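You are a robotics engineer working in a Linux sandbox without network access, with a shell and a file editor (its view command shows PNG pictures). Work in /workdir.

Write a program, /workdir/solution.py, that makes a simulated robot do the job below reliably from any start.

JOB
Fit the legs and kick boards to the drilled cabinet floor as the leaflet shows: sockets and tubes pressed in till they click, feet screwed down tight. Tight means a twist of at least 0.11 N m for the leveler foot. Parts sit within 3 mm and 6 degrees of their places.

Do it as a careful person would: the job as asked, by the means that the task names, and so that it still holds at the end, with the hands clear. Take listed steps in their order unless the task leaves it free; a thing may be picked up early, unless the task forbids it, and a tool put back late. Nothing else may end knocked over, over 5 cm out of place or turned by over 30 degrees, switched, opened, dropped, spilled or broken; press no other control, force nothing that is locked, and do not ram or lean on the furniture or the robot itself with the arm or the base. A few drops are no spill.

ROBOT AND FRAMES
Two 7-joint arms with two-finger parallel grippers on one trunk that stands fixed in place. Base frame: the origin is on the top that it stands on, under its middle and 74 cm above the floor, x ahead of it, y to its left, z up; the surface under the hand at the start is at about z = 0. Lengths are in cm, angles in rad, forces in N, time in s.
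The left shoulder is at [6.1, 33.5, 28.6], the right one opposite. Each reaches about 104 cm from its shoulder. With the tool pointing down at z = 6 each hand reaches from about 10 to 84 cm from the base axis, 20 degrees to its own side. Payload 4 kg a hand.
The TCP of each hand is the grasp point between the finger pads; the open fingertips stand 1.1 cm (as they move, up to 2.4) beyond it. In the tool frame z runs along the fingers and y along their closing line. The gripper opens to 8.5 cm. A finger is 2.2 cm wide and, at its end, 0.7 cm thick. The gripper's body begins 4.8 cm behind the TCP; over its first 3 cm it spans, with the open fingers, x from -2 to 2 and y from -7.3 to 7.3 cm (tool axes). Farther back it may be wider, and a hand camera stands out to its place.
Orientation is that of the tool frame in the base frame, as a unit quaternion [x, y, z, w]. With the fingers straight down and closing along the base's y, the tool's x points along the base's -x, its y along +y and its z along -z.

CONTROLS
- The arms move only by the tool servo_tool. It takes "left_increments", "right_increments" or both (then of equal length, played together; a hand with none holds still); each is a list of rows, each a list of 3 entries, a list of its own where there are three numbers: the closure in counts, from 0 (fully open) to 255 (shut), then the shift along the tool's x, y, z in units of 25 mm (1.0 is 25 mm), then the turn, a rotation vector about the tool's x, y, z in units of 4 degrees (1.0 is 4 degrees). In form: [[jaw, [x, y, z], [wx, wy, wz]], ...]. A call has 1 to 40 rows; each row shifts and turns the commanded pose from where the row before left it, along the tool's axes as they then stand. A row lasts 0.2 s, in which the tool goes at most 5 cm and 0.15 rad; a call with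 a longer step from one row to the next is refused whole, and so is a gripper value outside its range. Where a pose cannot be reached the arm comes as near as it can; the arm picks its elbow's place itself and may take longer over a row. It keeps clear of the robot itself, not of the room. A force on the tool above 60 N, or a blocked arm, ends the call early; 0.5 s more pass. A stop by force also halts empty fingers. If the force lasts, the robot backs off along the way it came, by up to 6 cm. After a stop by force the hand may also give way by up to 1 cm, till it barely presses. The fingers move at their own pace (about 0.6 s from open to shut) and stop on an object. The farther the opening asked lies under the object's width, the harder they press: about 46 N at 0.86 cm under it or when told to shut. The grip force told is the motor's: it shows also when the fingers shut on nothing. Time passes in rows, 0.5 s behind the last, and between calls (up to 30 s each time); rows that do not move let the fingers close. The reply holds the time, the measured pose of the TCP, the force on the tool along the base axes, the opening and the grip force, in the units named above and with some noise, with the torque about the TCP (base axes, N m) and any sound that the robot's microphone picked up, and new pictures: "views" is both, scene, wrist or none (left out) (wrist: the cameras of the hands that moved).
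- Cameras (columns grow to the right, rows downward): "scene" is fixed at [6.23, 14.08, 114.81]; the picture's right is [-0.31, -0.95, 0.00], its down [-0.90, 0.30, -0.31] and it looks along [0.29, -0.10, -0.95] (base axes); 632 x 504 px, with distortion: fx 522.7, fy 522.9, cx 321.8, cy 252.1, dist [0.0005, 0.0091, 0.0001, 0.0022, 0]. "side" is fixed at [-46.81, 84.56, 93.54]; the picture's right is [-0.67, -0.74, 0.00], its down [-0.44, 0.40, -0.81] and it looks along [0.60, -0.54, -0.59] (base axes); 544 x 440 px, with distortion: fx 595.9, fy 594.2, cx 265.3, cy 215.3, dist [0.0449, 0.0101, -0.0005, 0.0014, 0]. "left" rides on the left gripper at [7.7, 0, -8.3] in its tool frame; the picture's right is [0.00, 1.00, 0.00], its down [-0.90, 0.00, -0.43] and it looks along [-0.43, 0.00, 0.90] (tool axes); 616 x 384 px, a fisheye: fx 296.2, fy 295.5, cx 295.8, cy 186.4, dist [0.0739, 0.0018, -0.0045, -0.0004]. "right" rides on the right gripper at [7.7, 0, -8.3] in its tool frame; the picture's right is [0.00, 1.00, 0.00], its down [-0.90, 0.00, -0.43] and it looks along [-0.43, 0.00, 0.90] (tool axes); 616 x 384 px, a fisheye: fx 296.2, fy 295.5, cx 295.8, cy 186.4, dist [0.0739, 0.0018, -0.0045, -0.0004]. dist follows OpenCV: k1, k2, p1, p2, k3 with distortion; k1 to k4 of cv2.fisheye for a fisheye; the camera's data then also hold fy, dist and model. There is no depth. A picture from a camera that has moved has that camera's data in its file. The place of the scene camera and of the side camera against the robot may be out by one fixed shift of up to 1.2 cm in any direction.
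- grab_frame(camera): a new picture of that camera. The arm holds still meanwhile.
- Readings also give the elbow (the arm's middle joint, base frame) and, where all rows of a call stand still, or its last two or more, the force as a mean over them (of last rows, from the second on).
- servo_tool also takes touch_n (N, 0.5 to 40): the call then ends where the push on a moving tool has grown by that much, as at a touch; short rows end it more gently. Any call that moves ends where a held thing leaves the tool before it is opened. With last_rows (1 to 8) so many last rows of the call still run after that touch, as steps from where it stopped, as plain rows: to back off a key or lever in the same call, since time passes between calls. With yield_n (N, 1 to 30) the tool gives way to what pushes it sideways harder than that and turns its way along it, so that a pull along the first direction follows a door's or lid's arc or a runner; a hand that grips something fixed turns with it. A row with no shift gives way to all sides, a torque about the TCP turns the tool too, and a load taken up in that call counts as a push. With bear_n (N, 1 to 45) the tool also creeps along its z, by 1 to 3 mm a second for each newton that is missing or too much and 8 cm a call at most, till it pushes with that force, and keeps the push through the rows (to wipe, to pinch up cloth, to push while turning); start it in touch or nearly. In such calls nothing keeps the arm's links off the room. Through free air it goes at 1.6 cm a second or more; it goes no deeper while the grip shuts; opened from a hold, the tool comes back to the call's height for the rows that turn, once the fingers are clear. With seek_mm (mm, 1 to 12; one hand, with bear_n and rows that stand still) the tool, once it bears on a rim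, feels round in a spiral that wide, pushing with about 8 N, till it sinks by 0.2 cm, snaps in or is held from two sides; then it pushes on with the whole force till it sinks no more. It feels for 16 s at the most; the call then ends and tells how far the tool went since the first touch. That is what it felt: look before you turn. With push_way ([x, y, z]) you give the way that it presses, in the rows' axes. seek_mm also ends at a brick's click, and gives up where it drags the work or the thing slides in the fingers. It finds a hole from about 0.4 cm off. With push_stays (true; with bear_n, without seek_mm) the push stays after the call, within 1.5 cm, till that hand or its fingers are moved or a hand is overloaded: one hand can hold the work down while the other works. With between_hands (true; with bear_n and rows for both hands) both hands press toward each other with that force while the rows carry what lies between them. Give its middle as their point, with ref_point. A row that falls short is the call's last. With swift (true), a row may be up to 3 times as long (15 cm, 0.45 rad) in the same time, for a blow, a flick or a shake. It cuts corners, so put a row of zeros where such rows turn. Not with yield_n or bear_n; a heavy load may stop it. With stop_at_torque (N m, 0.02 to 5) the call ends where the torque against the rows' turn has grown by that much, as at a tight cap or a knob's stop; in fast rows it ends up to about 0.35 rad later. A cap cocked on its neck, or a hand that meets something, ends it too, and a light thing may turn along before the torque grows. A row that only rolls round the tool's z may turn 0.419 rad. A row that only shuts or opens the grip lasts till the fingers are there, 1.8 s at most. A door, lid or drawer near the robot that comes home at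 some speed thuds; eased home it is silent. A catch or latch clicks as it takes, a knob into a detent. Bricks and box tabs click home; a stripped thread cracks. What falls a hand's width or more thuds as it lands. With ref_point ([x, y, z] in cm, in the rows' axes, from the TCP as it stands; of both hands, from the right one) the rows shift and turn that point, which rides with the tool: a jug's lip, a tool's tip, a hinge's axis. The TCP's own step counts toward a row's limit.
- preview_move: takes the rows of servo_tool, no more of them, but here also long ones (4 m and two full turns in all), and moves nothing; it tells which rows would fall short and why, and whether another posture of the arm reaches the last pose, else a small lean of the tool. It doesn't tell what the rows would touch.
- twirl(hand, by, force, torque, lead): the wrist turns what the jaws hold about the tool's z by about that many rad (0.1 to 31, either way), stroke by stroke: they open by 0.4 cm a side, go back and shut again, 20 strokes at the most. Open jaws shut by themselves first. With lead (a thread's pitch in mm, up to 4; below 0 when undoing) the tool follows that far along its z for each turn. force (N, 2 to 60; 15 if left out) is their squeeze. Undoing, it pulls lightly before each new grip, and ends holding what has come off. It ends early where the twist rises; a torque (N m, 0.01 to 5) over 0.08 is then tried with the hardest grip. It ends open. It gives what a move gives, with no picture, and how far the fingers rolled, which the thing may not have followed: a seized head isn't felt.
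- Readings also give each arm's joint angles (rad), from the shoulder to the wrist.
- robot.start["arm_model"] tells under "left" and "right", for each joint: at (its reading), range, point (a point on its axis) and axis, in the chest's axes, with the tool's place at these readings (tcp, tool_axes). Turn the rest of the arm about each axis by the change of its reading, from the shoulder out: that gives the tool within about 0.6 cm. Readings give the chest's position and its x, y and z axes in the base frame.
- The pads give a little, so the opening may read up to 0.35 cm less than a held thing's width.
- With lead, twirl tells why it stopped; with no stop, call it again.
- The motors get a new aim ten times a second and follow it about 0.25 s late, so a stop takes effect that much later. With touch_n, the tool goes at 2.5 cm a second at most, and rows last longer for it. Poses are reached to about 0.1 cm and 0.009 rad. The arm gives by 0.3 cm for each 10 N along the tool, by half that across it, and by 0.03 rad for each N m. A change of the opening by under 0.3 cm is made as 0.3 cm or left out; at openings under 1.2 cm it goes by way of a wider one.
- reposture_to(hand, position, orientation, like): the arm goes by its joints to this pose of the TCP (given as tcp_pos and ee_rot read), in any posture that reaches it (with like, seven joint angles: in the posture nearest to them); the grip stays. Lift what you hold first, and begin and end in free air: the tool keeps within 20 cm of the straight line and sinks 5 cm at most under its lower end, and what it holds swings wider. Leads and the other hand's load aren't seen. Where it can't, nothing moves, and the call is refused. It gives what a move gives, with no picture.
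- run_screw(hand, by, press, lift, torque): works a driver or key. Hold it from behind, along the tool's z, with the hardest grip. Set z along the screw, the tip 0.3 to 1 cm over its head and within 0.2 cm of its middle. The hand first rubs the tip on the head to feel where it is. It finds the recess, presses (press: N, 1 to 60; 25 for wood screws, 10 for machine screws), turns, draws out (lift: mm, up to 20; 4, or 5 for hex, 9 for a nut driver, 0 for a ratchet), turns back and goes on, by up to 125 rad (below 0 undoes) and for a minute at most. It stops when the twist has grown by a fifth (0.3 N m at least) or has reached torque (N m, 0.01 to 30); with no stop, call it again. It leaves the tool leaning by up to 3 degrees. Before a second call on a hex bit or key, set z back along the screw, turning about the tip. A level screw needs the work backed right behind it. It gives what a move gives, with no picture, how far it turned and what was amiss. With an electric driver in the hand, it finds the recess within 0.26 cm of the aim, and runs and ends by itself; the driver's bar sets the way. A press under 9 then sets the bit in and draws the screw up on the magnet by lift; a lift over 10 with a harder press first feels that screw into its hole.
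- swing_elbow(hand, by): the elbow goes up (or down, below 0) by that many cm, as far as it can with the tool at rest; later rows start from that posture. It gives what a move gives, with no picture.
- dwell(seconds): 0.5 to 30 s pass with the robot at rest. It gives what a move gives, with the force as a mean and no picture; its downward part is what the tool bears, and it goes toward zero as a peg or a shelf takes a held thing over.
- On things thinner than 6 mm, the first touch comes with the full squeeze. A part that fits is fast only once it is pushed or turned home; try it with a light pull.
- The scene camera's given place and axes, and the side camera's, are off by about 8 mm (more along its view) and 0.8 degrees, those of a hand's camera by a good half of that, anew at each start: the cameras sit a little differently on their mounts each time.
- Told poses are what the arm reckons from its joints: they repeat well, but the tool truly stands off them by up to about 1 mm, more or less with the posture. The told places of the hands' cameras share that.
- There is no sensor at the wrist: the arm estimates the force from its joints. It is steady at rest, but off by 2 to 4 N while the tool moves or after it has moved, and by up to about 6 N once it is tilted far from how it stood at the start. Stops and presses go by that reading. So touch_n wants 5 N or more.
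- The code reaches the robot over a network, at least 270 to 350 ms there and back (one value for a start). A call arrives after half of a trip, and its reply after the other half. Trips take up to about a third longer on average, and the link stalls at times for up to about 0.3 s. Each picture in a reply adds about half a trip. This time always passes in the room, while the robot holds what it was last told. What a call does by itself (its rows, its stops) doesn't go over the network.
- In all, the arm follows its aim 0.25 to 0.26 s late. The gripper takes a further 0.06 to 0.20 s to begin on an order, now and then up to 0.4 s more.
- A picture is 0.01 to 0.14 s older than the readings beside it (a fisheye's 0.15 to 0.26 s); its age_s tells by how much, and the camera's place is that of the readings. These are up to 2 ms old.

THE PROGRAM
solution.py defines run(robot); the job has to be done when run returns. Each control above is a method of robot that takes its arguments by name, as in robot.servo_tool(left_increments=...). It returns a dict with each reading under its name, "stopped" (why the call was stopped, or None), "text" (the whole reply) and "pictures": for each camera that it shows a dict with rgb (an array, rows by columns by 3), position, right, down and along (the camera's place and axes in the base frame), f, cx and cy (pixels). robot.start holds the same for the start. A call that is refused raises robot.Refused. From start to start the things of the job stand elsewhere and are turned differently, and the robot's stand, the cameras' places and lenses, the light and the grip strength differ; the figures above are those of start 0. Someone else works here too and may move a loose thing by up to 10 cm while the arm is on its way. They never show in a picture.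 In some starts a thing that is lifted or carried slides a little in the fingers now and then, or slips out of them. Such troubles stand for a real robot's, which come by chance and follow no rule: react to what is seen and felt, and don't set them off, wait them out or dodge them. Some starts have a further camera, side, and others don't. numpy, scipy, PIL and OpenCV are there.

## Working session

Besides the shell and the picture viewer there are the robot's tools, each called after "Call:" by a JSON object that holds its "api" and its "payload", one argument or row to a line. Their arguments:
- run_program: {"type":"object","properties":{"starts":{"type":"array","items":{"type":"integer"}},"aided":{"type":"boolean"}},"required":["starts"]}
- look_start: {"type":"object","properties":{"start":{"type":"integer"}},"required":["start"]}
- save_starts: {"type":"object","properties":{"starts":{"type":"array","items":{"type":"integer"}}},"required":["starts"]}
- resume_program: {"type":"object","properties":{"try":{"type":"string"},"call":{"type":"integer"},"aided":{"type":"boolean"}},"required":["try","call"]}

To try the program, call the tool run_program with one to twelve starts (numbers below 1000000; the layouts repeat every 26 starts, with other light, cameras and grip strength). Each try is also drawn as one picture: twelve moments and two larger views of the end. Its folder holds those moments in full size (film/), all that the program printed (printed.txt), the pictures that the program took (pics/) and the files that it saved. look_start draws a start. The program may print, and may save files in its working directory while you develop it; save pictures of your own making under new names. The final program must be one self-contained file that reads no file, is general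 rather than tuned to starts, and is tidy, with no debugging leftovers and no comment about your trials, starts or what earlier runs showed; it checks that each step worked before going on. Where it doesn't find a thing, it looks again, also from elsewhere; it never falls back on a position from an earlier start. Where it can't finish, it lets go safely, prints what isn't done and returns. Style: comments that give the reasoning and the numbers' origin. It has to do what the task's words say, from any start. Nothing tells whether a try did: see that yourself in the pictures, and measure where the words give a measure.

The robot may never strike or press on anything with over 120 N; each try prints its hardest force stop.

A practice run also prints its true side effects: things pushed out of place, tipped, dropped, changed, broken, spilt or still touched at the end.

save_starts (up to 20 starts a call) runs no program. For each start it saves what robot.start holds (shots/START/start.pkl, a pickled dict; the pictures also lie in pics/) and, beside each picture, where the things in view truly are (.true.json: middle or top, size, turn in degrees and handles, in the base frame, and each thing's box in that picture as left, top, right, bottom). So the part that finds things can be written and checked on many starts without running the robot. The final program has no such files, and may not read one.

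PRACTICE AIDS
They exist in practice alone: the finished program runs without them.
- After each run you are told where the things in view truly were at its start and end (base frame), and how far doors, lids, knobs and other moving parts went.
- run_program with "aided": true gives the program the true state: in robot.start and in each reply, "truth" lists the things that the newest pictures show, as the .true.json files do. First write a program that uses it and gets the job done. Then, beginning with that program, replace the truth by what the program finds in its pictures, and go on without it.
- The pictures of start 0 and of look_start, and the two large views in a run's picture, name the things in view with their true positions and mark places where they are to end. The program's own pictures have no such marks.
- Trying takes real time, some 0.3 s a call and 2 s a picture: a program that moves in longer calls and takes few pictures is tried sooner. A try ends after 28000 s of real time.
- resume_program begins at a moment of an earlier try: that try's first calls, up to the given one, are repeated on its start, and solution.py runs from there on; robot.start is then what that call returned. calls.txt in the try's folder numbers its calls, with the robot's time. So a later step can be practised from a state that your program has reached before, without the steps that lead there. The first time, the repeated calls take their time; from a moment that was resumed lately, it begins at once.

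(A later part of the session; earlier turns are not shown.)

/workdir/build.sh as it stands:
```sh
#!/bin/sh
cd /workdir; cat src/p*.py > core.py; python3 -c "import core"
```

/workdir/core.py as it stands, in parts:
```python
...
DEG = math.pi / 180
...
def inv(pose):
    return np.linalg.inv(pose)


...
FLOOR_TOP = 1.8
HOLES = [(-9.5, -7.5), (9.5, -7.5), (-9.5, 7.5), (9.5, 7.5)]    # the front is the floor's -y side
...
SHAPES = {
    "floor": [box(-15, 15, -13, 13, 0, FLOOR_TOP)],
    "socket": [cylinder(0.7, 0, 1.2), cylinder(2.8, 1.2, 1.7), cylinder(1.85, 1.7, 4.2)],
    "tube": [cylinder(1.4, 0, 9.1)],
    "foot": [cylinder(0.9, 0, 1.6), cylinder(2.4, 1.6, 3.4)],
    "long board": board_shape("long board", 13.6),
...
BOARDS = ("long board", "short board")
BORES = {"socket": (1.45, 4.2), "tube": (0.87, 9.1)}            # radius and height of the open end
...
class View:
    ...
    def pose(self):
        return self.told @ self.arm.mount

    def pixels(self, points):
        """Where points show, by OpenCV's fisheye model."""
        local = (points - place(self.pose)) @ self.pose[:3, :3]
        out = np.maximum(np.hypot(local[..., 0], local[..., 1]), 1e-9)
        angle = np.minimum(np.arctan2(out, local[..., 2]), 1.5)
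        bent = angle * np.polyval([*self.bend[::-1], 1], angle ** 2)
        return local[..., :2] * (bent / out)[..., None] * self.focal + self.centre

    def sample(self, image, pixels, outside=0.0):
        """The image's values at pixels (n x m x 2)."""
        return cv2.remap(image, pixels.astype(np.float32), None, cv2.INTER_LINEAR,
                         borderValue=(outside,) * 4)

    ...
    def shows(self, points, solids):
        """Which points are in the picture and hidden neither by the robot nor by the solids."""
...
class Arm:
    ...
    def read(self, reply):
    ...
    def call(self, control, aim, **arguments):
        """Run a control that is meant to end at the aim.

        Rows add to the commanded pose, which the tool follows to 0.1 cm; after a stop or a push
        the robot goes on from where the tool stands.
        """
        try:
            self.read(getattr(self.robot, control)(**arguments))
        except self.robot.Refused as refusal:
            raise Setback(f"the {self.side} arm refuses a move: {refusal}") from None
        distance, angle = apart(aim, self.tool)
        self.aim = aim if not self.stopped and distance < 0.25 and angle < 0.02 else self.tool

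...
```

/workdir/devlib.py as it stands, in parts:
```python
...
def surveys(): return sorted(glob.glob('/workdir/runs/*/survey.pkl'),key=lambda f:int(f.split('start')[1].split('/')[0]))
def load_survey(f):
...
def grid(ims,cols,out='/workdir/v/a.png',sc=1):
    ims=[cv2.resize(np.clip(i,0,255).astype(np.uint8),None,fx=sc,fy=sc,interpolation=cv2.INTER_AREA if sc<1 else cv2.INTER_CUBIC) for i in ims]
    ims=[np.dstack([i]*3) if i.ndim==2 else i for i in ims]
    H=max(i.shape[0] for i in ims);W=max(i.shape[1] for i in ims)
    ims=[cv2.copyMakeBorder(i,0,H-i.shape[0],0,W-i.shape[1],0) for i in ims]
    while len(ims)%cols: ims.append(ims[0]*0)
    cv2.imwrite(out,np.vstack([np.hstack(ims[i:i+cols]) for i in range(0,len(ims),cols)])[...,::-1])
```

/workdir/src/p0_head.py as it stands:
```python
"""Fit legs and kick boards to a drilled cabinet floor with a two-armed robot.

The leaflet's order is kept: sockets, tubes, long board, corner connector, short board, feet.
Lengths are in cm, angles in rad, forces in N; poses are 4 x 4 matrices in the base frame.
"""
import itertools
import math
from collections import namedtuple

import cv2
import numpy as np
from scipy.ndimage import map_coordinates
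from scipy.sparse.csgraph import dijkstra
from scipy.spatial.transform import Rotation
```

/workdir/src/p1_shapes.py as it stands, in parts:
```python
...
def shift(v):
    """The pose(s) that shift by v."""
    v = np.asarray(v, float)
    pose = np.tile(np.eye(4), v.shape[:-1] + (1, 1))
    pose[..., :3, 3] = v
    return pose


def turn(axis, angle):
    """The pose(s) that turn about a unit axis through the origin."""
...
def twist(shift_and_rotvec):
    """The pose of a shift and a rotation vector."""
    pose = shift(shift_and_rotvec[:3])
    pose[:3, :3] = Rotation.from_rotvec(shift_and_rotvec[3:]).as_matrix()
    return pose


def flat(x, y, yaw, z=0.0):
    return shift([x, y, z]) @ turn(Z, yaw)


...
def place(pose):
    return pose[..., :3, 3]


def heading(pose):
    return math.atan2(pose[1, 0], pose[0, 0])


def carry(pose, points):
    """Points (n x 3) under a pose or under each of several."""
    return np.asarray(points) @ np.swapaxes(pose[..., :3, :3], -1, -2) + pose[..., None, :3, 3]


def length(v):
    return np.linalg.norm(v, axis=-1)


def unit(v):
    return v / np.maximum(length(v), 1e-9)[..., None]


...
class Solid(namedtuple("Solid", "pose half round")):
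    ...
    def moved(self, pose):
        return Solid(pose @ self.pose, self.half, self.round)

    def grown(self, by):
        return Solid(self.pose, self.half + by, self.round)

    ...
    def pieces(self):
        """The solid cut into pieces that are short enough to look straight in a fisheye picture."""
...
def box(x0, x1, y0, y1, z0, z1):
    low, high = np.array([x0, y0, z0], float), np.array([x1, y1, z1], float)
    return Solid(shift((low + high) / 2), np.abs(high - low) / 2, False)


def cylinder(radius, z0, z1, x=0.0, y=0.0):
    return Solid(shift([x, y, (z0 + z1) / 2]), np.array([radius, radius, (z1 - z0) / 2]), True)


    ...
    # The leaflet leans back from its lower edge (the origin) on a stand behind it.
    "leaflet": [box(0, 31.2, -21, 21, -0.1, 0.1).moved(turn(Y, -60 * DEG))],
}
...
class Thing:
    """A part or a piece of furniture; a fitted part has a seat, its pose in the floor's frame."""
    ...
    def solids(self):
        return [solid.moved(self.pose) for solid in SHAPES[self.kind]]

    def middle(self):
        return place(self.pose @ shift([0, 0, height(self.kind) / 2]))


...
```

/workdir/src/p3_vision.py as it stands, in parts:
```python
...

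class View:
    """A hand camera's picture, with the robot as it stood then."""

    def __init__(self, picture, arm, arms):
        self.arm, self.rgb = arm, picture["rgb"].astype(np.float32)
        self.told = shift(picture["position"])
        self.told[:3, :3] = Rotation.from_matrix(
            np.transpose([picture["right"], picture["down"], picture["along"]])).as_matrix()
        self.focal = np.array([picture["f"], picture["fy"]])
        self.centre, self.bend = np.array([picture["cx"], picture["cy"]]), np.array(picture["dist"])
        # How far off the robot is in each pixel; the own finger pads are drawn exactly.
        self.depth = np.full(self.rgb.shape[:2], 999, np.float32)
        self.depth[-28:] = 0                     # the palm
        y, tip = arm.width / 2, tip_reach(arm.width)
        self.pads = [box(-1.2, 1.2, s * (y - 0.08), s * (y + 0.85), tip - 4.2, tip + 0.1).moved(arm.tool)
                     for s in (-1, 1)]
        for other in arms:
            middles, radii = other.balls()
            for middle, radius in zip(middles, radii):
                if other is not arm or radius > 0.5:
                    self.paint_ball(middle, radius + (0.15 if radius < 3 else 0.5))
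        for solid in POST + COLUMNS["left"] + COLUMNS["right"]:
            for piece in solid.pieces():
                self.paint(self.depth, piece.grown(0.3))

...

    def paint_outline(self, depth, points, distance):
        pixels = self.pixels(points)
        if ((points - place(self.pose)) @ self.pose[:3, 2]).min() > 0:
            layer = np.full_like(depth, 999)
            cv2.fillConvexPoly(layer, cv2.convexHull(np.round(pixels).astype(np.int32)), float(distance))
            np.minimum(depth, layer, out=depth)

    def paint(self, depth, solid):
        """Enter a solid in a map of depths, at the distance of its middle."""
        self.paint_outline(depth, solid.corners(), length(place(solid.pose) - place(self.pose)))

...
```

View /workdir/v/a.png

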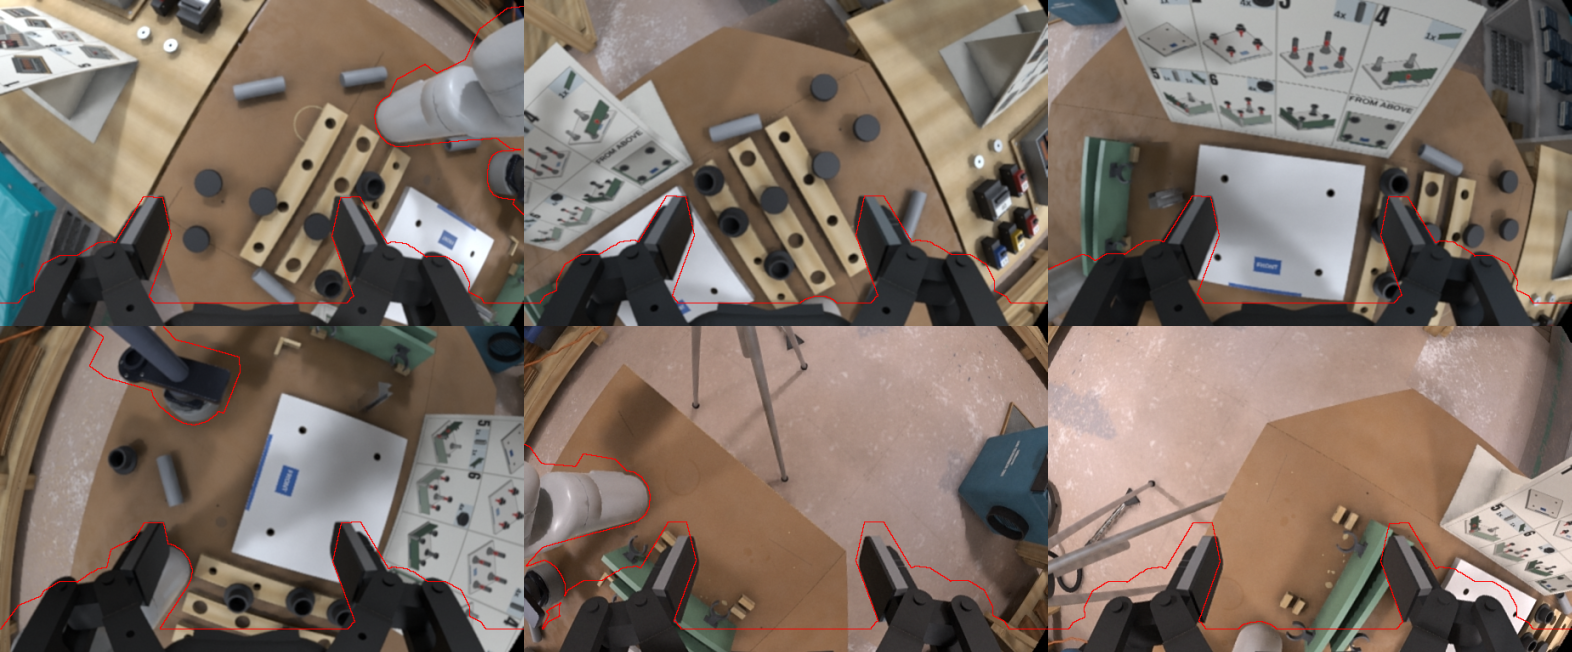

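```bash
cd /workdir && cat > /tmp/st.py <<'E'
from devlib import *
rows={}
def feats(v):
    rgb=cv2.GaussianBlur(v.rgb,(0,0),1.0); lg=np.log(rgb+8)
    warm=lg[...,0]-lg[...,2]; green=lg[...,1]-(lg[...,0]+lg[...,2])/2; lum=lg.mean(2)
    return warm,green,lum
for f in surveys():
    arms,views,tr=load_survey(f); sol=[s for t in tr for s in t.solids()]
    for v in views:
        warm,green,lum=feats(v)
        tab=((warm>0.42)&(v.depth>900)&(green<0.02)).astype(np.float32)
        num=cv2.GaussianBlur(tab*lum,(0,0),25); den=cv2.GaussianBlur(tab,(0,0),25)
        glob_=np.median(lum[tab>0]); loc=(num+0.02*glob_)/(den+0.02)
        F=np.dstack([warm,green,lum-loc,lum-glob_])
        for t in tr:
            k=t.kind
            if k=='floor': P=[[0,4,1.85],[5,0,1.85],[-12,10,1.85],[12,-10,1.85]]; 
            elif k=='socket': P=[[0,0,4.3]]
            elif k=='foot': P=[[0,0,3.5]]
            elif k=='connector': P=[[0,0,9.05]]
            elif k in BOARDS: P=[[0,0,9.05],[0,.65,6],[0,-.65,6]]
            else: P=None
            if P is None:
                P=t.middle()+unit(place(v.pose)-t.middle())[None]*0; 
                if t.pose[2,2]>.9: k='tube up'
                ok=v.shows(P,[s for u in tr if u is not t for s in u.solids()])
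            else: P=carry(t.pose,P); ok=v.shows(P,sol)
            if length(t.middle()-place(v.pose))>62: continue
            for p in P[ok]: rows.setdefault(k,[]).append(v.sample(F,v.pixels(p)[None,None])[0,0])
            if k=='floor':
                P=carry(t.pose,[[2,-6.5,1.85],[0,-12.6,1.85]]); ok=v.shows(P,sol)
                for p in P[ok]: rows.setdefault('label',[]).append(v.sample(F,v.pixels(p)[None,None])[0,0])
                P=carry(t.pose,[[17,0,0.05],[0,15,0.05],[0,-15,.05],[-17,0,.05]]); ok=v.shows(P,sol)
                for p in P[ok]: rows.setdefault('table',[]).append(v.sample(F,v.pixels(p)[None,None])[0,0])
np.set_printoptions(precision=2,suppress=True,linewidth=150)
for k,r in rows.items():
    r=np.array(r); print(k,len(r)); 
    for i,n in enumerate(['warm','green','rel','glob']): print('    ',n,np.percentile(r[:,i],[1,5,25,50,75,95,99]))
E
python3 /tmp/st.py
```

```text
socket 695
     warm [-0.23 -0.11 -0.02  0.02  0.07  0.19  0.29]
     green [-0.11 -0.08 -0.04 -0.03 -0.01  0.01  0.04]
     rel [-2.33 -2.18 -1.88 -1.56 -1.29 -0.73 -0.18]
     glob [-2.48 -2.34 -2.02 -1.72 -1.44 -0.86 -0.21]
tube 451
     warm [-0.11 -0.1  -0.04 -0.01  0.04  0.15  0.17]
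     green [-0.05 -0.04 -0.03 -0.02 -0.01 -0.    0.  ]
     rel [-0.26 -0.04  0.28  0.4   0.49  0.62  0.71]
     glob [-0.47 -0.11  0.2   0.3   0.36  0.48  0.6 ]
tube up 125
     warm [-0.14 -0.05  0.05  0.09  0.15  0.26  0.32]
     green [-0.05 -0.04 -0.02 -0.02 -0.01  0.01  0.02]
     rel [-0.85 -0.43 -0.11  0.02  0.14  0.4   0.64]
     glob [-1.07 -0.47 -0.17 -0.1  -0.04  0.16  0.42]
foot 470
     warm [-0.11 -0.1  -0.03  0.01  0.06  0.14  0.2 ]
     green [-0.06 -0.05 -0.03 -0.02 -0.02 -0.01 -0.  ]
     rel [-0.85 -0.53 -0.34 -0.22 -0.09  0.11  0.4 ]
     glob [-0.93 -0.74 -0.46 -0.25 -0.16  0.07  0.25]
floor 1037
     warm [-0.1  -0.05  0.    0.03  0.08  0.15  0.22]
     green [-0.04 -0.04 -0.02 -0.01 -0.    0.    0.01]
     rel [0.4  0.56 0.71 0.78 0.85 1.   1.17]
     glob [0.25 0.47 0.64 0.72 0.78 0.86 1.12]
label 509
     warm [-0.89 -0.83 -0.63 -0.45 -0.24  0.08  0.48]
     green [-0.11 -0.09 -0.07 -0.05 -0.04 -0.02 -0.  ]
     rel [-0.3  -0.12  0.1   0.22  0.41  0.77  0.93]
     glob [-0.52 -0.31  0.01  0.13  0.29  0.62  0.8 ]
table 1022
     warm [0.08 0.28 0.46 0.52 0.56 0.67 0.72]
     green [-0.04 -0.03 -0.01  0.    0.01  0.03  0.04]
     rel [-0.5  -0.32 -0.08 -0.    0.05  0.2   0.72]
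     glob [-0.82 -0.63 -0.27 -0.11  0.02  0.21  0.7 ]
short board 392
     warm [-0.19 -0.1  -0.04 -0.    0.05  0.17  0.45]
     green [0.02 0.05 0.12 0.16 0.18 0.2  0.2 ]
     rel [-1.05 -0.34  0.01  0.24  0.43  0.69  0.8 ]
     glob [-1.16 -0.53 -0.15 -0.    0.21  0.46  0.59]
connector 166
     warm [-0.19 -0.06 -0.    0.02  0.07  0.19  0.3 ]
     green [-0.05 -0.04 -0.02 -0.01 -0.    0.01  0.02]
     rel [-0.06  0.07  0.48  0.6   0.76  1.11  1.25]
     glob [-0.26 -0.08  0.31  0.54  0.69  0.85  0.99]
long board 266
     warm [-0.2  -0.08 -0.03  0.02  0.08  0.39  0.52]
     green [-0.03  0.    0.09  0.15  0.18  0.21  0.22]
     rel [-0.96 -0.49 -0.22  0.06  0.31  0.49  0.54]
     glob [-1.13 -0.49 -0.22 -0.    0.27  0.5   0.57]
```

```bash
cd /workdir && python3 - <<'E'
s=open('src/p3_vision.py').read()
s=s.replace('''        # How far off the robot is in each pixel; the own finger pads are drawn exactly.
''','''        # Colours as logarithms of ratios, which light and shadow hardly change.
        red, green, blue = np.moveaxis(np.log(cv2.GaussianBlur(self.rgb, (0, 0), 0.8) + 8), 2, 0)
        self.warm, self.green = red - blue, green - (red + blue) / 2
        light = (red + green + blue) / 3
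        table = ((self.warm > 0.4) & (self.green < 0.04)).astype(np.float32)
        usual = (light * table).sum() / (table.sum() + 1)
        self.light = light - ((cv2.blur(light * table, (91, 91)) + 0.1 * usual) / (cv2.blur(table, (91, 91)) + 0.1))
        # How far off the robot is in each pixel; the own finger pads are drawn exactly.
''')
s=s.replace('''    def paint_outline(self''','''    def tint(self, kind):
        """How well each pixel has the kind's colour, from 0 to 1."""
        match = 1.0
        for image, (low, high), soft in zip((self.warm, self.green, self.light), TINTS[kind], (0.12, 0.04, 0.3)):
            match = match * np.clip(0.5 + np.minimum(image - low, high - image) / soft, 0, 1)
        return match

    def paint_outline(self''')
s=s.replace('''class View:''','''# Ranges of warmth, greenness and lightness (against the table nearby) as the parts show them.
# The table has a warmth of 0.5, the bare parts about 0.
GREY = ((-0.3, 0.29), (-1, 0.05))
TINTS = {"socket": (*GREY, (-9, 0.1)), "foot": (*GREY, (-1.6, 0.2)), "tube": (*GREY, (-0.7, 0.9)),
         "connector": (*GREY, (-0.3, 9)), "floor": ((-9, 0.29), (-1, 0.05), (0.1, 9)),
         "label": ((-9, -0.15), (-1, 1), (-0.8, 9)), "leaflet": ((-0.1, 0.33), (-0.02, 0.09), (0, 9)),
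         "racks": ((0.3, 9), (0.04, 1), (0, 9)),
         **{board: ((-9, 0.3), (0.07, 1), (-9, 9)) for board in BOARDS}}


class View:''')
s+='''

# ---------------------------------------------------------------- coarse search by colour

CELL = 0.5
CELLS = np.stack(np.meshgrid(np.arange(-25, 90, CELL), np.arange(-110, 90, CELL), indexing="ij"), -1)


def evidence(kind, views, known, heights):
    """For each height a map over the table: the share of the views that show the kind's colour there."""
    total, weight = np.zeros((2, len(heights), *CELLS.shape[:2]), np.float32)
    for view in views:
        depth, tint = view.depth.copy(), view.tint(kind)
        for solid in view.pads + [piece for solid in known for piece in solid.pieces()]:
            view.paint(depth, solid)
        for i, z in enumerate(heights):
            points = np.dstack([CELLS, np.full(CELLS.shape[:2], z)])
            pixels, distance = view.pixels(points), length(points - place(view.pose))
            # Near views count more; what is known is neither a find nor the bare table.
            sharp = (view.sample(depth, np.round(pixels)) > distance + 3) * (45 / distance) ** 3
            total[i] += sharp * view.sample(tint, pixels)
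            weight[i] += sharp
    return total / (weight + 0.1)


def guesses(kind, rest, yaws, views, known, count):
    """The likeliest poses of a kind in one way of resting: its colour inside, none just around it."""
    solids = Thing(kind, rest).solids()
    corners = np.vstack([solid.corners() for solid in solids])
    top, reach = corners[:, 2].max(), int((length(corners[:, :2]).max() + 2) / CELL)
    heights = {"connector": [top - 0.3], "leaflet": [4, 13, 22]}.get(
        kind, [top - 1] if top < 5 else [2.5, top - 0.5])
    maps = evidence(kind, views, known, heights)
    steps = np.arange(-reach, reach + 1) * CELL
    best, best_yaw = np.full((2, *CELLS.shape[:2]), -9.0)
    for yaw in yaws:
        score = 0
        for z, chart in zip(heights, maps):
            points = carry(turn(Z, -yaw), np.stack(np.meshgrid(steps, steps, z, indexing="ij"), -1).reshape(-1, 3))
            distance = np.min([solid.distance(points) for solid in solids], 0).reshape(len(steps), -1)
            inside, around = distance < (0.3 if kind == "leaflet" else 0), (distance > 0.8) & (distance < 2)
            score = score + cv2.filter2D(chart, -1, inside / inside.sum() - 0.6 * around / around.sum())
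        best_yaw[score > best] = yaw
        best = np.maximum(best, score)
    poses = []
    for _ in range(count):
        cell = np.unravel_index(best.argmax(), best.shape)
        if best[cell] < 0.2 * len(heights):
            break
        poses.append(flat(*CELLS[cell], best_yaw[cell]) @ rest)
        best[length(CELLS - CELLS[cell]) < max(3, 0.4 * reach * CELL)] = -9
    return poses


# ---------------------------------------------------------------- exact poses from edges

# Circles that show as edges besides those of the solids.
MARKS = {"floor": [cylinder(0.72, FLOOR_TOP, FLOOR_TOP, x, y) for x, y in HOLES],
         **{kind: [cylinder(radius, z, z)] for kind, (radius, z) in BORES.items()}}


@functools.cache
def creases(kind):
    """Points on a kind's fixed edges, and the edges' directions."""
    points, ways = [], []
    for solid in SHAPES[kind] + MARKS.get(kind, []):
        if solid.round:
            around = np.arange(24) * math.pi / 12
            ring = np.c_[np.cos(around), np.sin(around), 0 * around]
            for z in {-solid.half[2], solid.half[2]}:
                points.append(carry(solid.pose, ring * solid.half[0] + z * Z))
                ways.append(np.cross(Z, ring) @ solid.pose[:3, :3].T)
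            continue
        for axis, a, b in itertools.product(range(3), (-1, 1), (-1, 1)):
            count = int(np.clip(solid.half[axis] * 3, 0, 16))
            along = (np.arange(count) + 0.5) / max(count, 1) * 2 - 1
            local = np.roll(np.c_[along, a + 0 * along, b + 0 * along], axis, 1)
            points.append(carry(solid.pose, local * solid.half))
            ways.append(np.tile(solid.pose[:3, axis], (count, 1)))
    return np.vstack(points), np.vstack(ways)


def outline(thing, eye):
    """The creases of a thing, and the lines where its cylinders turn away from the eye."""
    points, ways = creases(thing.kind)
    points, ways = [carry(thing.pose, points)], [ways @ thing.pose[:3, :3].T]
    for solid in thing.solids():
        x, y, _ = carry(inv(solid.pose), [eye])[0]
        radius, count = solid.half[0], int(solid.half[2] * 3)
        if solid.round and count and math.hypot(x, y) > radius:
            for sign in (-1, 1):
                angle = math.atan2(y, x) + sign * math.acos(radius / math.hypot(x, y))
                along = ((np.arange(count) + 0.5) / count * 2 - 1) * solid.half[2]
                points.append(carry(solid.pose, along[:, None] * Z + radius * turn(Z, angle)[:3, 0]))
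                ways.append(np.tile(solid.pose[:3, 2], (count, 1)))
    return np.vstack(points), np.vstack(ways)


Edges = namedtuple("Edges", "points pull miss strength")


def edges(thing, view, solids, reach):
    """Look for the thing's edges up to `reach` pixels from where they should show.

    Gives the points, the pixels that each moves across its edge per cm of shift (pull), the pixels
    by which the edge was found off (miss), and how clear it is, from 0 to 1.
    """
    points, ways = outline(thing, place(view.pose))
    seen = view.shows(points, solids + [solid.grown(-0.04) for solid in thing.solids()])
    points, ways = points[seen], ways[seen]
    if not len(points):
        return Edges(points, points, np.zeros(0), np.zeros(0))
    pixels = view.pixels(points)
    slope = (view.pixels(points[:, None] + 0.01 * np.eye(3)) - pixels[:, None]) / 0.01
    along = unit(np.einsum("ni,nij->nj", ways, slope))
    across = along[:, ::-1] * [-1, 1]
    steps = np.arange(-2 * reach - 4, 2 * reach + 5) / 2
    line = pixels[:, None] + steps[:, None] * across[:, None]
    colours = np.mean([view.sample(view.rgb, line + k * along[:, None]) for k in (-1, 0, 1)], 0)
    step = length(colours[:, 3:] - colours[:, :-3])
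    contrast = step / ((colours[:, 3:] + colours[:, :-3]).mean(2) / 2 + 25)
    steps = (steps[3:] + steps[:-3])[1:-1] / 2
    before, here, after = step[:, :-2], step[:, 1:-1], step[:, 2:]
    clear = np.clip(contrast[:, 1:-1] / 0.2 - 0.25, 0, 1) * ((here >= before) & (here > after))
    rows = np.arange(len(points))
    best = ((clear + 0.5 * contrast[:, 1:-1] * (clear > 0)) * np.exp(-(steps / reach) ** 2)).argmax(1)
    before, here, after = before[rows, best], here[rows, best], after[rows, best]
    miss = steps[best] + np.clip(0.25 * (after - before) / np.maximum(2 * here - before - after, 1e-6), -0.5, 0.5)
    return Edges(points, np.einsum("nij,nj->ni", slope, across), miss, clear[rows, best])


def levers(found, frame):
    """Pixels of miss per unit of shift and of turn along the axes of a frame."""
    return np.c_[found.pull @ frame[:3, :3], np.cross(found.points - place(frame), found.pull) @ frame[:3, :3]]


def fit(thing, views, solids, spread, frame=None, reach=6, mounts=()):
    """Move a thing onto its edges in the views, and with it the camera mounts of the arms given.

    `spread` is how far it may be off in shift and turn along the frame's axes (the base's, about its
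    middle, if none is given). Gives the share of its edges that then show where they should.
    """
    frame = shift(thing.middle()) if frame is None else frame
    start, starts = thing.pose, [arm.mount for arm in mounts]
    spread = np.concatenate([spread] + [[0.6] * 3 + [0.012] * 3] * len(mounts)) + 1e-6
    change = np.zeros(len(spread))
    for reach in [max(2, round(reach * share)) for share in (1, 1, 0.7, 0.5, 0.35, 0.2, 0.2)]:
        rows, misses, weights = [], [], []
        for view in views:
            found = edges(thing, view, solids, reach)
            rows.append(np.hstack([levers(found, frame)]
                                  + [-levers(found, view.pose) * (arm is view.arm) for arm in mounts]))
            misses.append(found.miss)
            weights.append(found.strength)
        rows, misses, weights = np.vstack(rows), np.concatenate(misses), np.concatenate(weights)
        step = np.zeros(len(spread))
        for _ in range(4):          # least squares in which far edges lose their say
            weighed = rows.T * weights / (1 + ((misses - rows @ step) / (0.3 * reach)) ** 2) ** 2
            step = np.linalg.solve(weighed @ rows + np.diag(spread ** -2.0), weighed @ misses - change / spread ** 2)
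        change += step
        thing.pose = frame @ twist(change[:6]) @ inv(frame) @ start
        for i, arm in enumerate(mounts):
            arm.mount = starts[i] @ twist(change[6 * i + 6:6 * i + 12])
    return support(thing, views, solids)


def support(thing, views, solids):
    """The share of a thing's edges that show within about a pixel of their places."""
    found = [edges(thing, view, solids, 2) for view in views]
    return (sum((f.strength * np.exp(-(f.miss / 1.2) ** 2)).sum() for f in found)
            / (sum(len(f.miss) for f in found) + 5))
'''
open('src/p3_vision.py','w').write(s)
s=open('src/p0_head.py').read()
s=s.replace("import itertools","import functools\nimport itertools").replace("from scipy.ndimage import map_coordinates\n","")
open('src/p0_head.py','w').write(s)
E
./build.sh
cat >> devlib.py <<'E'
def draw(view,things,solids=(),zoom=None,size=60,sc=4,reach=2):
    """picture (crop round zoom point) with model edges in green and found edges in red"""
    im=view.rgb
    if zoom is not None:
        c=view.pixels(np.asarray(zoom,float)); x0,y0=int(c[0])-size,int(c[1])-size
        im=cv2.warpAffine(im,np.float32([[sc,0,-(x0-.5)*sc-.5],[0,sc,-(y0-.5)*sc-.5]]),(2*size*sc,2*size*sc),flags=cv2.INTER_CUBIC)
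    else: x0=y0=0; im=cv2.resize(im,None,fx=sc,fy=sc,interpolation=cv2.INTER_CUBIC)
    im=np.ascontiguousarray(255*(np.clip(im,0,255)/255)**0.7).astype(np.uint8)
    for t in things:
        f=edges(t,view,list(solids),reach)
        for p,m,s in zip(view.pixels(f.points),f.miss,f.strength):
            u=(p-[x0,y0]+.5)*sc-.5
            cv2.circle(im,(int(round(u[0])),int(round(u[1]))),1,(0,255,0) if s>.3 and abs(m)<.8 else (255,255,0) if s>.3 else (255,0,0),-1)
    return im
E
cat > /tmp/t1.py <<'E'
from devlib import *
import time
np.set_printoptions(precision=2,suppress=True,linewidth=170)
for f in surveys():
    arms,views,tr=load_survey(f); t0=time.time()
    T=[t for t in tr if t.kind=='floor'][0]
    g=guesses('floor',np.eye(4),np.arange(0,180,5)*DEG,views,[],1)
    fl=Thing('floor',g[0]); e0=place(fl.pose)-place(T.pose)
    s=fit(fl,views,[],[2,2,0,0,0,.1],reach=14,mounts=list(arms.values()))
    s=fit(fl,views,[],[2,2,0,0,0,.1],reach=5,mounts=list(arms.values()))
    dy=(heading(fl.pose)-heading(T.pose)+math.pi/2)%math.pi-math.pi/2
    print(f.split('/')[3],e0[:2],'fit',(place(fl.pose)-place(T.pose))[:2],'%.2f'%(dy/DEG),'s %.2f'%s,[np.r_[place(a.mount),Rotation.from_matrix(a.mount[:3,:3]).as_rotvec()/DEG] for a in arms.values()],'%.1fs'%(time.time()-t0))
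E
python3 /tmp/t1.py | sed 's/array//g'
```

```text
008_start0 [-0.2 -0.4] fit [-0.   -0.06] -0.24 s 0.93 [([-0.11,  0.15, -0.07, -0.05, -0.42,  0.66]), ([-0.07,  0.29, -0.6 ,  0.05, -0.08, -0.08])] 0.7s
008_start8 [ 0.6 -0.1] fit [0.04 0.05] -0.03 s 0.90 [([ 0.01,  0.05, -0.35, -0.22,  0.19,  0.22]), ([-0.36,  0.31,  0.3 , -0.16, -0.24,  0.2 ])] 0.7s
009_start105 [0.1 0. ] fit [-0.15  0.03] 0.16 s 0.88 [([ 0.56,  0.28,  0.16, -0.05, -0.51,  0.01]), ([ 0.33, -0.04,  0.73,  0.  , -0.07,  0.12])] 0.7s
009_start106 [-0.1 -0.4] fit [0.03 0.03] 0.50 s 0.90 [([-0.3 ,  0.25, -0.59, -0.18,  0.05, -0.1 ]), ([-0.12,  0.07, -0.38,  0.55, -0.11, -0.27])] 0.7s
009_start107 [ 0.2 -0.1] fit [-0.04  0.01] 0.24 s 0.94 [([-0.04,  0.17, -0.05,  0.09, -0.34, -0.53]), ([-0.46,  0.02,  0.38, -0.12,  0.32, -0.04])] 0.7s
009_start108 [0.  0.4] fit [-0.09  0.02] -0.33 s 0.90 [([ 0.1 ,  0.1 ,  0.12, -0.07,  0.3 ,  0.25]), ([-0.37,  0.16,  0.52, -0.31,  0.41,  0.37])] 0.6s
009_start109 [0. 0.] fit [-0.12 -0.04] 0.31 s 0.90 [([ 0.64,  0.51,  0.82,  0.03, -0.16, -0.07]), ([-0.11,  0.1 , -0.7 , -0.03,  0.33, -0.2 ])] 0.6s
009_start110 [0.4 0. ] fit [ 0.04 -0.18] 0.07 s 0.92 [([ 0.15, -0.15, -0.25, -0.29, -0.  , -0.03]), ([-0.27,  0.55, -0.77, -0.62, -0.64, -0.17])] 0.6s
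009_start111 [0. 0.] fit [-0.02  0.08] 0.34 s 0.88 [([-0.02,  0.45, -0.1 ,  0.21,  0.13,  0.48]), ([ 0.11,  0.12, -0.35,  0.17, -0.22, -0.14])] 0.6s
009_start112 [0.1 0.4] fit [-0.01  0.12] 0.11 s 0.83 [([ 0.06, -0.36,  0.41, -0.05,  0.2 ,  0.25]), ([ 0.37,  0.38, -0.4 ,  0.24, -0.78, -0.13])] 0.6s
009_start113 [0.3 0.1] fit [ 0.12 -0.07] 0.31 s 0.95 [([ 0.06, -0.06, -0.56, -0.16, -0.6 , -0.2 ]), ([ 0.35,  0.2 ,  0.5 ,  0.14, -0.62, -0.22])] 0.6s
009_start114 [ 0.6 -0.1] fit [0.08 0.01] 0.28 s 0.91 [([ 0.31,  0.18,  0.99, -0.37,  0.  ,  0.13]), ([-0.24,  0.27,  0.02, -0.08, -0.11,  0.08])] 0.7s
009_start115 [0.1 0.1] fit [ 0.05 -0.05] 0.50 s 0.90 [([-0.18, -0.45, -0.55, -0.28,  0.11, -0.07]), ([ 0.31,  0.2 , -0.7 ,  0.13, -0.48,  0.1 ])] 0.6s
009_start116 [-0.1  0. ] fit [ 0.04 -0.  ] -0.15 s 0.95 [([ 0.07,  0.38, -0.07, -0.05, -0.17, -0.33]), ([ 0.14, -0.01, -0.47, -0.23, -0.17,  0.04])] 0.6s
010_start117 [ 0.2 -0.2] fit [-0.04  0.08] 0.08 s 0.88 [([-0.28,  0.25, -0.03,  0.29, -0.01, -0.14]), ([-0.13,  0.39,  0.66,  0.05, -0.24,  0.23])] 0.6s
010_start118 [0. 0.] fit [-0.04 -0.01] -0.04 s 0.89 [([ 0.29,  0.11,  0.61, -0.01,  0.29, -0.11]), ([ 0.3 , -0.07, -0.02, -0.11,  0.16,  0.38])] 0.6s
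010_start119 [-0.1  0. ] fit [0.02 0.04] 0.15 s 0.92 [([-0.21,  0.47,  0.4 , -0.02, -0.13, -0.22]), ([0.06, 0.11, 0.02, 0.01, 0.78, 0.27])] 0.6s
010_start120 [0. 0.] fit [0.03 0.06] 0.01 s 0.89 [([-0.16, -0.39,  0.18,  0.23, -0.1 ,  0.18]), ([-0.12,  0.05,  0.12,  0.21,  0.36, -0.3 ])] 0.6s
010_start121 [-0.1  0.1] fit [-0.14  0.05] 0.29 s 0.86 [([ 0.25,  0.01, -0.04,  0.37, -0.08,  0.05]), ([ 0.11, -0.02,  0.96, -0.31,  0.07,  0.34])] 0.6s
010_start122 [ 0.3 -0.1] fit [0.04 0.04] 0.30 s 0.97 [([ 0.02,  0.14,  0.87,  0.04, -0.  ,  0.02]), ([ 0.21,  0.23,  0.24, -0.14,  0.02, -0.07])] 0.6s
010_start123 [-0.1  0.1] fit [-0.04  0.13] 0.01 s 0.91 [([ 0.38,  0.28, -0.85,  0.31, -0.2 ,  0.36]), ([ 0.28, -0.29, -0.94,  0.32, -0.18,  0.22])] 0.7s
010_start124 [0.2 0.5] fit [-0.12  0.18] -0.55 s 0.82 [([ 0.16, -0.03, -0.59, -0.31, -0.05,  0.7 ]), ([ 0.07,  0.22,  0.19, -0.48,  0.4 ,  0.11])] 0.6s
010_start125 [0.1 0.1] fit [-0.02 -0.01] -0.16 s 0.82 [([-0.01,  0.11, -0.63,  0.02,  0.3 ,  0.05]), ([ 0.12,  0.37,  0.03, -0.05,  0.3 , -0.46])] 0.7s
010_start126 [0.1 0. ] fit [0.12 0.01] 0.05 s 0.90 [([ 0.1 , -0.18,  0.46, -0.32, -0.4 , -0.16]), ([-0.27,  0.43, -0.52, -0.14, -0.52,  0.11])] 0.6s
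010_start127 [-0.3  0.3] fit [-0.07  0.05] 0.14 s 0.92 [([ 0.2 , -0.4 ,  0.05, -0.32,  0.05, -0.5 ]), ([-0.22, -0.02, -1.25, -0.37, -0.2 ,  0.13])] 0.6s
010_start128 [-0.1  0. ] fit [-0.09 -0.01] -0.11 s 0.87 [([ 0.67, -0.04, -0.14, -0.18, -0.06,  0.52]), ([-0.01,  0.22,  0.07, -0.5 ,  0.11, -0.02])] 0.6s
```

```bash
cd /workdir && cat >> devlib.py <<'E'
def calibrated(f):
    arms,views,tr=load_survey(f)
    T=[t for t in tr if t.kind=='floor'][0]; fl=Thing('floor',T.pose)
    for r in (14,5): fit(fl,views,[],[2,2,0,0,0,.1],reach=r,mounts=list(arms.values()))
    return arms,views,tr,fl
np.set_printoptions(precision=2,suppress=True,linewidth=170)
E
cat > /tmp/t2.py <<'E'
from devlib import *
import time
ims=[]
for f in surveys():
    arms,views,tr,fl=calibrated(f); t0=time.time()
    known=fl.solids(); out=[]
    th=[]
    for g in guesses('leaflet',np.eye(4),np.arange(0,360,10)*DEG,views,known,3):
        t=Thing('leaflet',g); fit(t,views,known,[3,3,0,0,0,.2],reach=20); s=fit(t,views,known,[3,3,0,0,0,.2],reach=8); out.append((place(t.pose)[:2].round(1).tolist(),round(heading(t.pose)/DEG),round(float(s),2))); th.append(t)
    g=guesses('racks',np.eye(4),np.arange(0,180,5)*DEG,views,known,1)[0]
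    for fl_ in (0,math.pi):
        t=Thing('racks',g@turn(Z,fl_)); s=fit(t,views,known,[1,1,0,0,0,.1],reach=8); out.append((place(t.pose)[:2].round(1).tolist(),round(heading(t.pose)/DEG),round(float(s),2)))
        if fl_==0: th.append(t)
    print(f.split('/')[3][9:],out,'%.1fs'%(time.time()-t0))
    if '108' in f or '115' in f: ims+=[draw(views[i],th,sc=1) for i in (0,1,2)]
grid(ims,3,sc=.88)
E
python3 /tmp/t2.py
```

```text
0 [([31.3, -86.4], -1, 0.2), ([73.4, 2.2], -116, 0.22), ([82.6, 0.4], -115, 0.22), ([37.5, -27.6], 0, 0.72), ([37.5, -27.5], 180, 0.47)] 2.4s
8 [([37.3, 8.0], 36, 0.23), ([29.6, 16.7], -49, 0.13), ([50.5, 19.2], -140, 0.17), ([53.0, -28.3], 45, 0.7), ([53.0, -28.2], -135, 0.46)] 2.5s
105 [([70.9, 1.6], -179, 0.15), ([48.8, 4.2], 5, 0.18), ([52.6, 23.3], -71, 0.09), ([37.4, -27.5], 0, 0.66), ([37.4, -27.4], -180, 0.47)] 2.5s
106 [([31.3, -94.7], 0, 0.7), ([53.7, 1.8], 3, 0.25), ([29.2, -112.3], -7, 0.29), ([37.6, -27.5], 0, 0.68), ([37.6, -27.4], -180, 0.42)] 2.3s
107 [([49.5, 3.4], 7, 0.19), ([69.7, 1.8], 169, 0.21), ([42.3, -86.3], 180, 0.17), ([37.5, -27.5], 0, 0.76), ([37.4, -27.5], -180, 0.46)] 2.4s
108 [([31.1, -84.6], 0, 0.69), ([31.1, -70.5], 0, 0.23), ([54.9, -90.4], 167, 0.18), ([37.4, -17.4], 0, 0.71), ([37.4, -17.4], -180, 0.46)] 2.2s
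109 [([31.1, -84.6], 0, 0.64), ([49.8, 15.6], -2, 0.22), ([67.9, 17.9], -180, 0.17), ([37.4, -17.6], 0, 0.69), ([37.4, -17.6], -180, 0.46)] 2.4s
110 [([31.2, -84.7], 1, 0.59), ([31.1, -74.6], 0, 0.24), ([1.6, -67.8], 1, 0.22), ([54.2, -63.2], 90, 0.22), ([54.0, -63.1], -90, 0.22)] 2.1sTraceback (most recent call last):
  File "/tmp/t2.py", line 10, in <module>
    g=guesses('racks',np.eye(4),np.arange(0,180,5)*DEG,views,known,1)[0]
      ~~~~~~~~~~~~~~~~~~~~~~~~~~~~~~~~~~~~~~~~~~~~~~~~~~~~~~~~~~~~~~~^^^
IndexError: list index out of range
```

View /workdir/v/a.png

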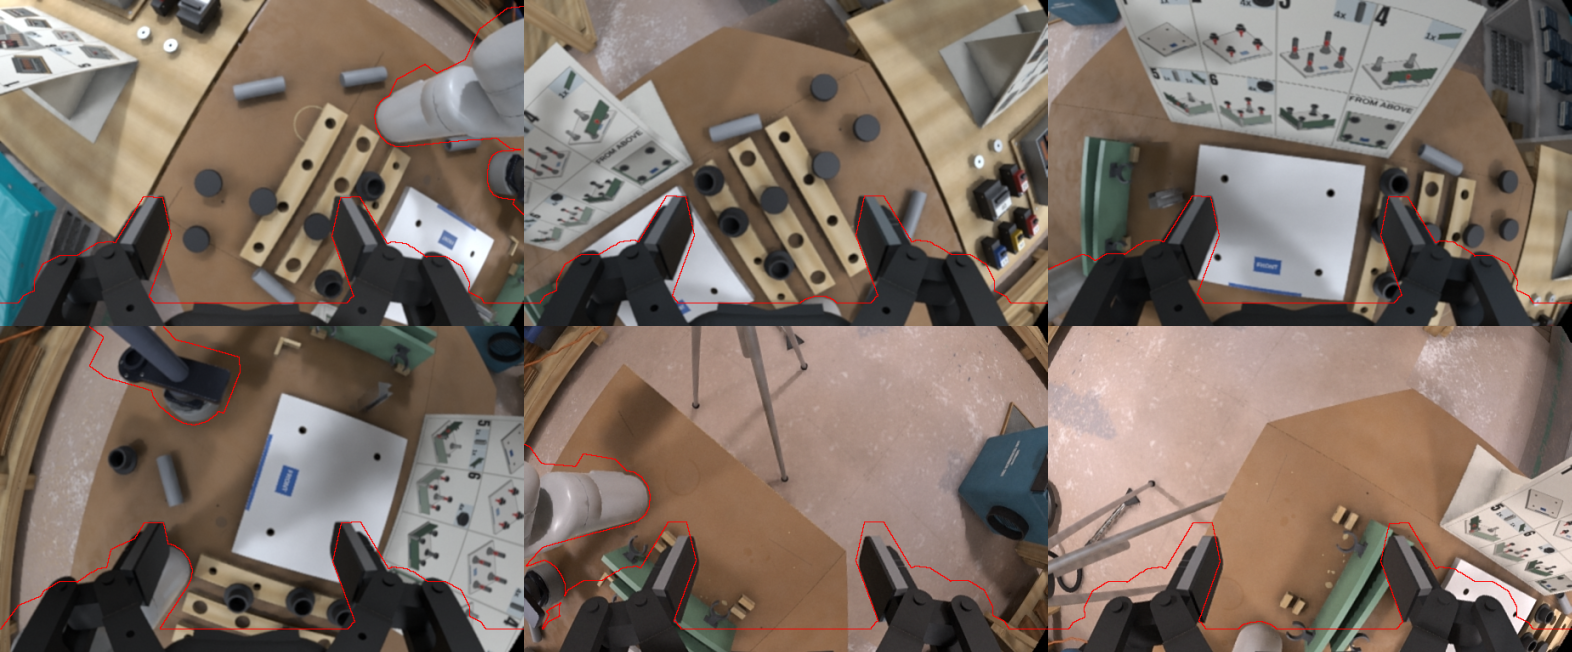

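```bash
cd /workdir && python3 - <<'E'
s=open('src/p3_vision.py').read()
s=s.replace('''"leaflet": ((-0.1, 0.33), (-0.02, 0.09), (0, 9)),
         "racks": ((0.3, 9), (0.04, 1), (0, 9)),''','''"leaflet": ((-9, 0.33), (-1, 1), (-0.3, 9)),
         "racks": ((0.3, 9), (-1, 1), (0.15, 9)),''')
s=s.replace('''"leaflet": [4, 13, 22]}''','''"leaflet": [0.1]}''').replace('distance < (0.3 if kind == "leaflet" else 0)','distance < 0')
open('src/p3_vision.py','w').write(s)
s=open('src/p1_shapes.py').read()
s=s.replace('''.moved(turn(Y, -60 * DEG))],''','''.moved(turn(Y, -60 * DEG)), box(0, 17, -21, 21, 0, 0.2)],''')
open('src/p1_shapes.py','w').write(s)
E
./build.sh; cat > /tmp/t3.py <<'E'
from devlib import *
ims=[]
for f in (0,8,110,111):
    arms,views,tr,fl=calibrated(f)
    for k,z in (('leaflet',0.1),('racks',1)):
        ims.append(255*evidence(k,views,fl.solids(),[z])[0][::-1,::-1])
    ims.append(255*evidence('socket',views,fl.solids(),[3])[0][::-1,::-1])
    ims.append(255*evidence('connector',views,fl.solids(),[8.7])[0][::-1,::-1])
grid(ims,4)
E
python3 /tmp/t3.py
```

```text
(no output)
```

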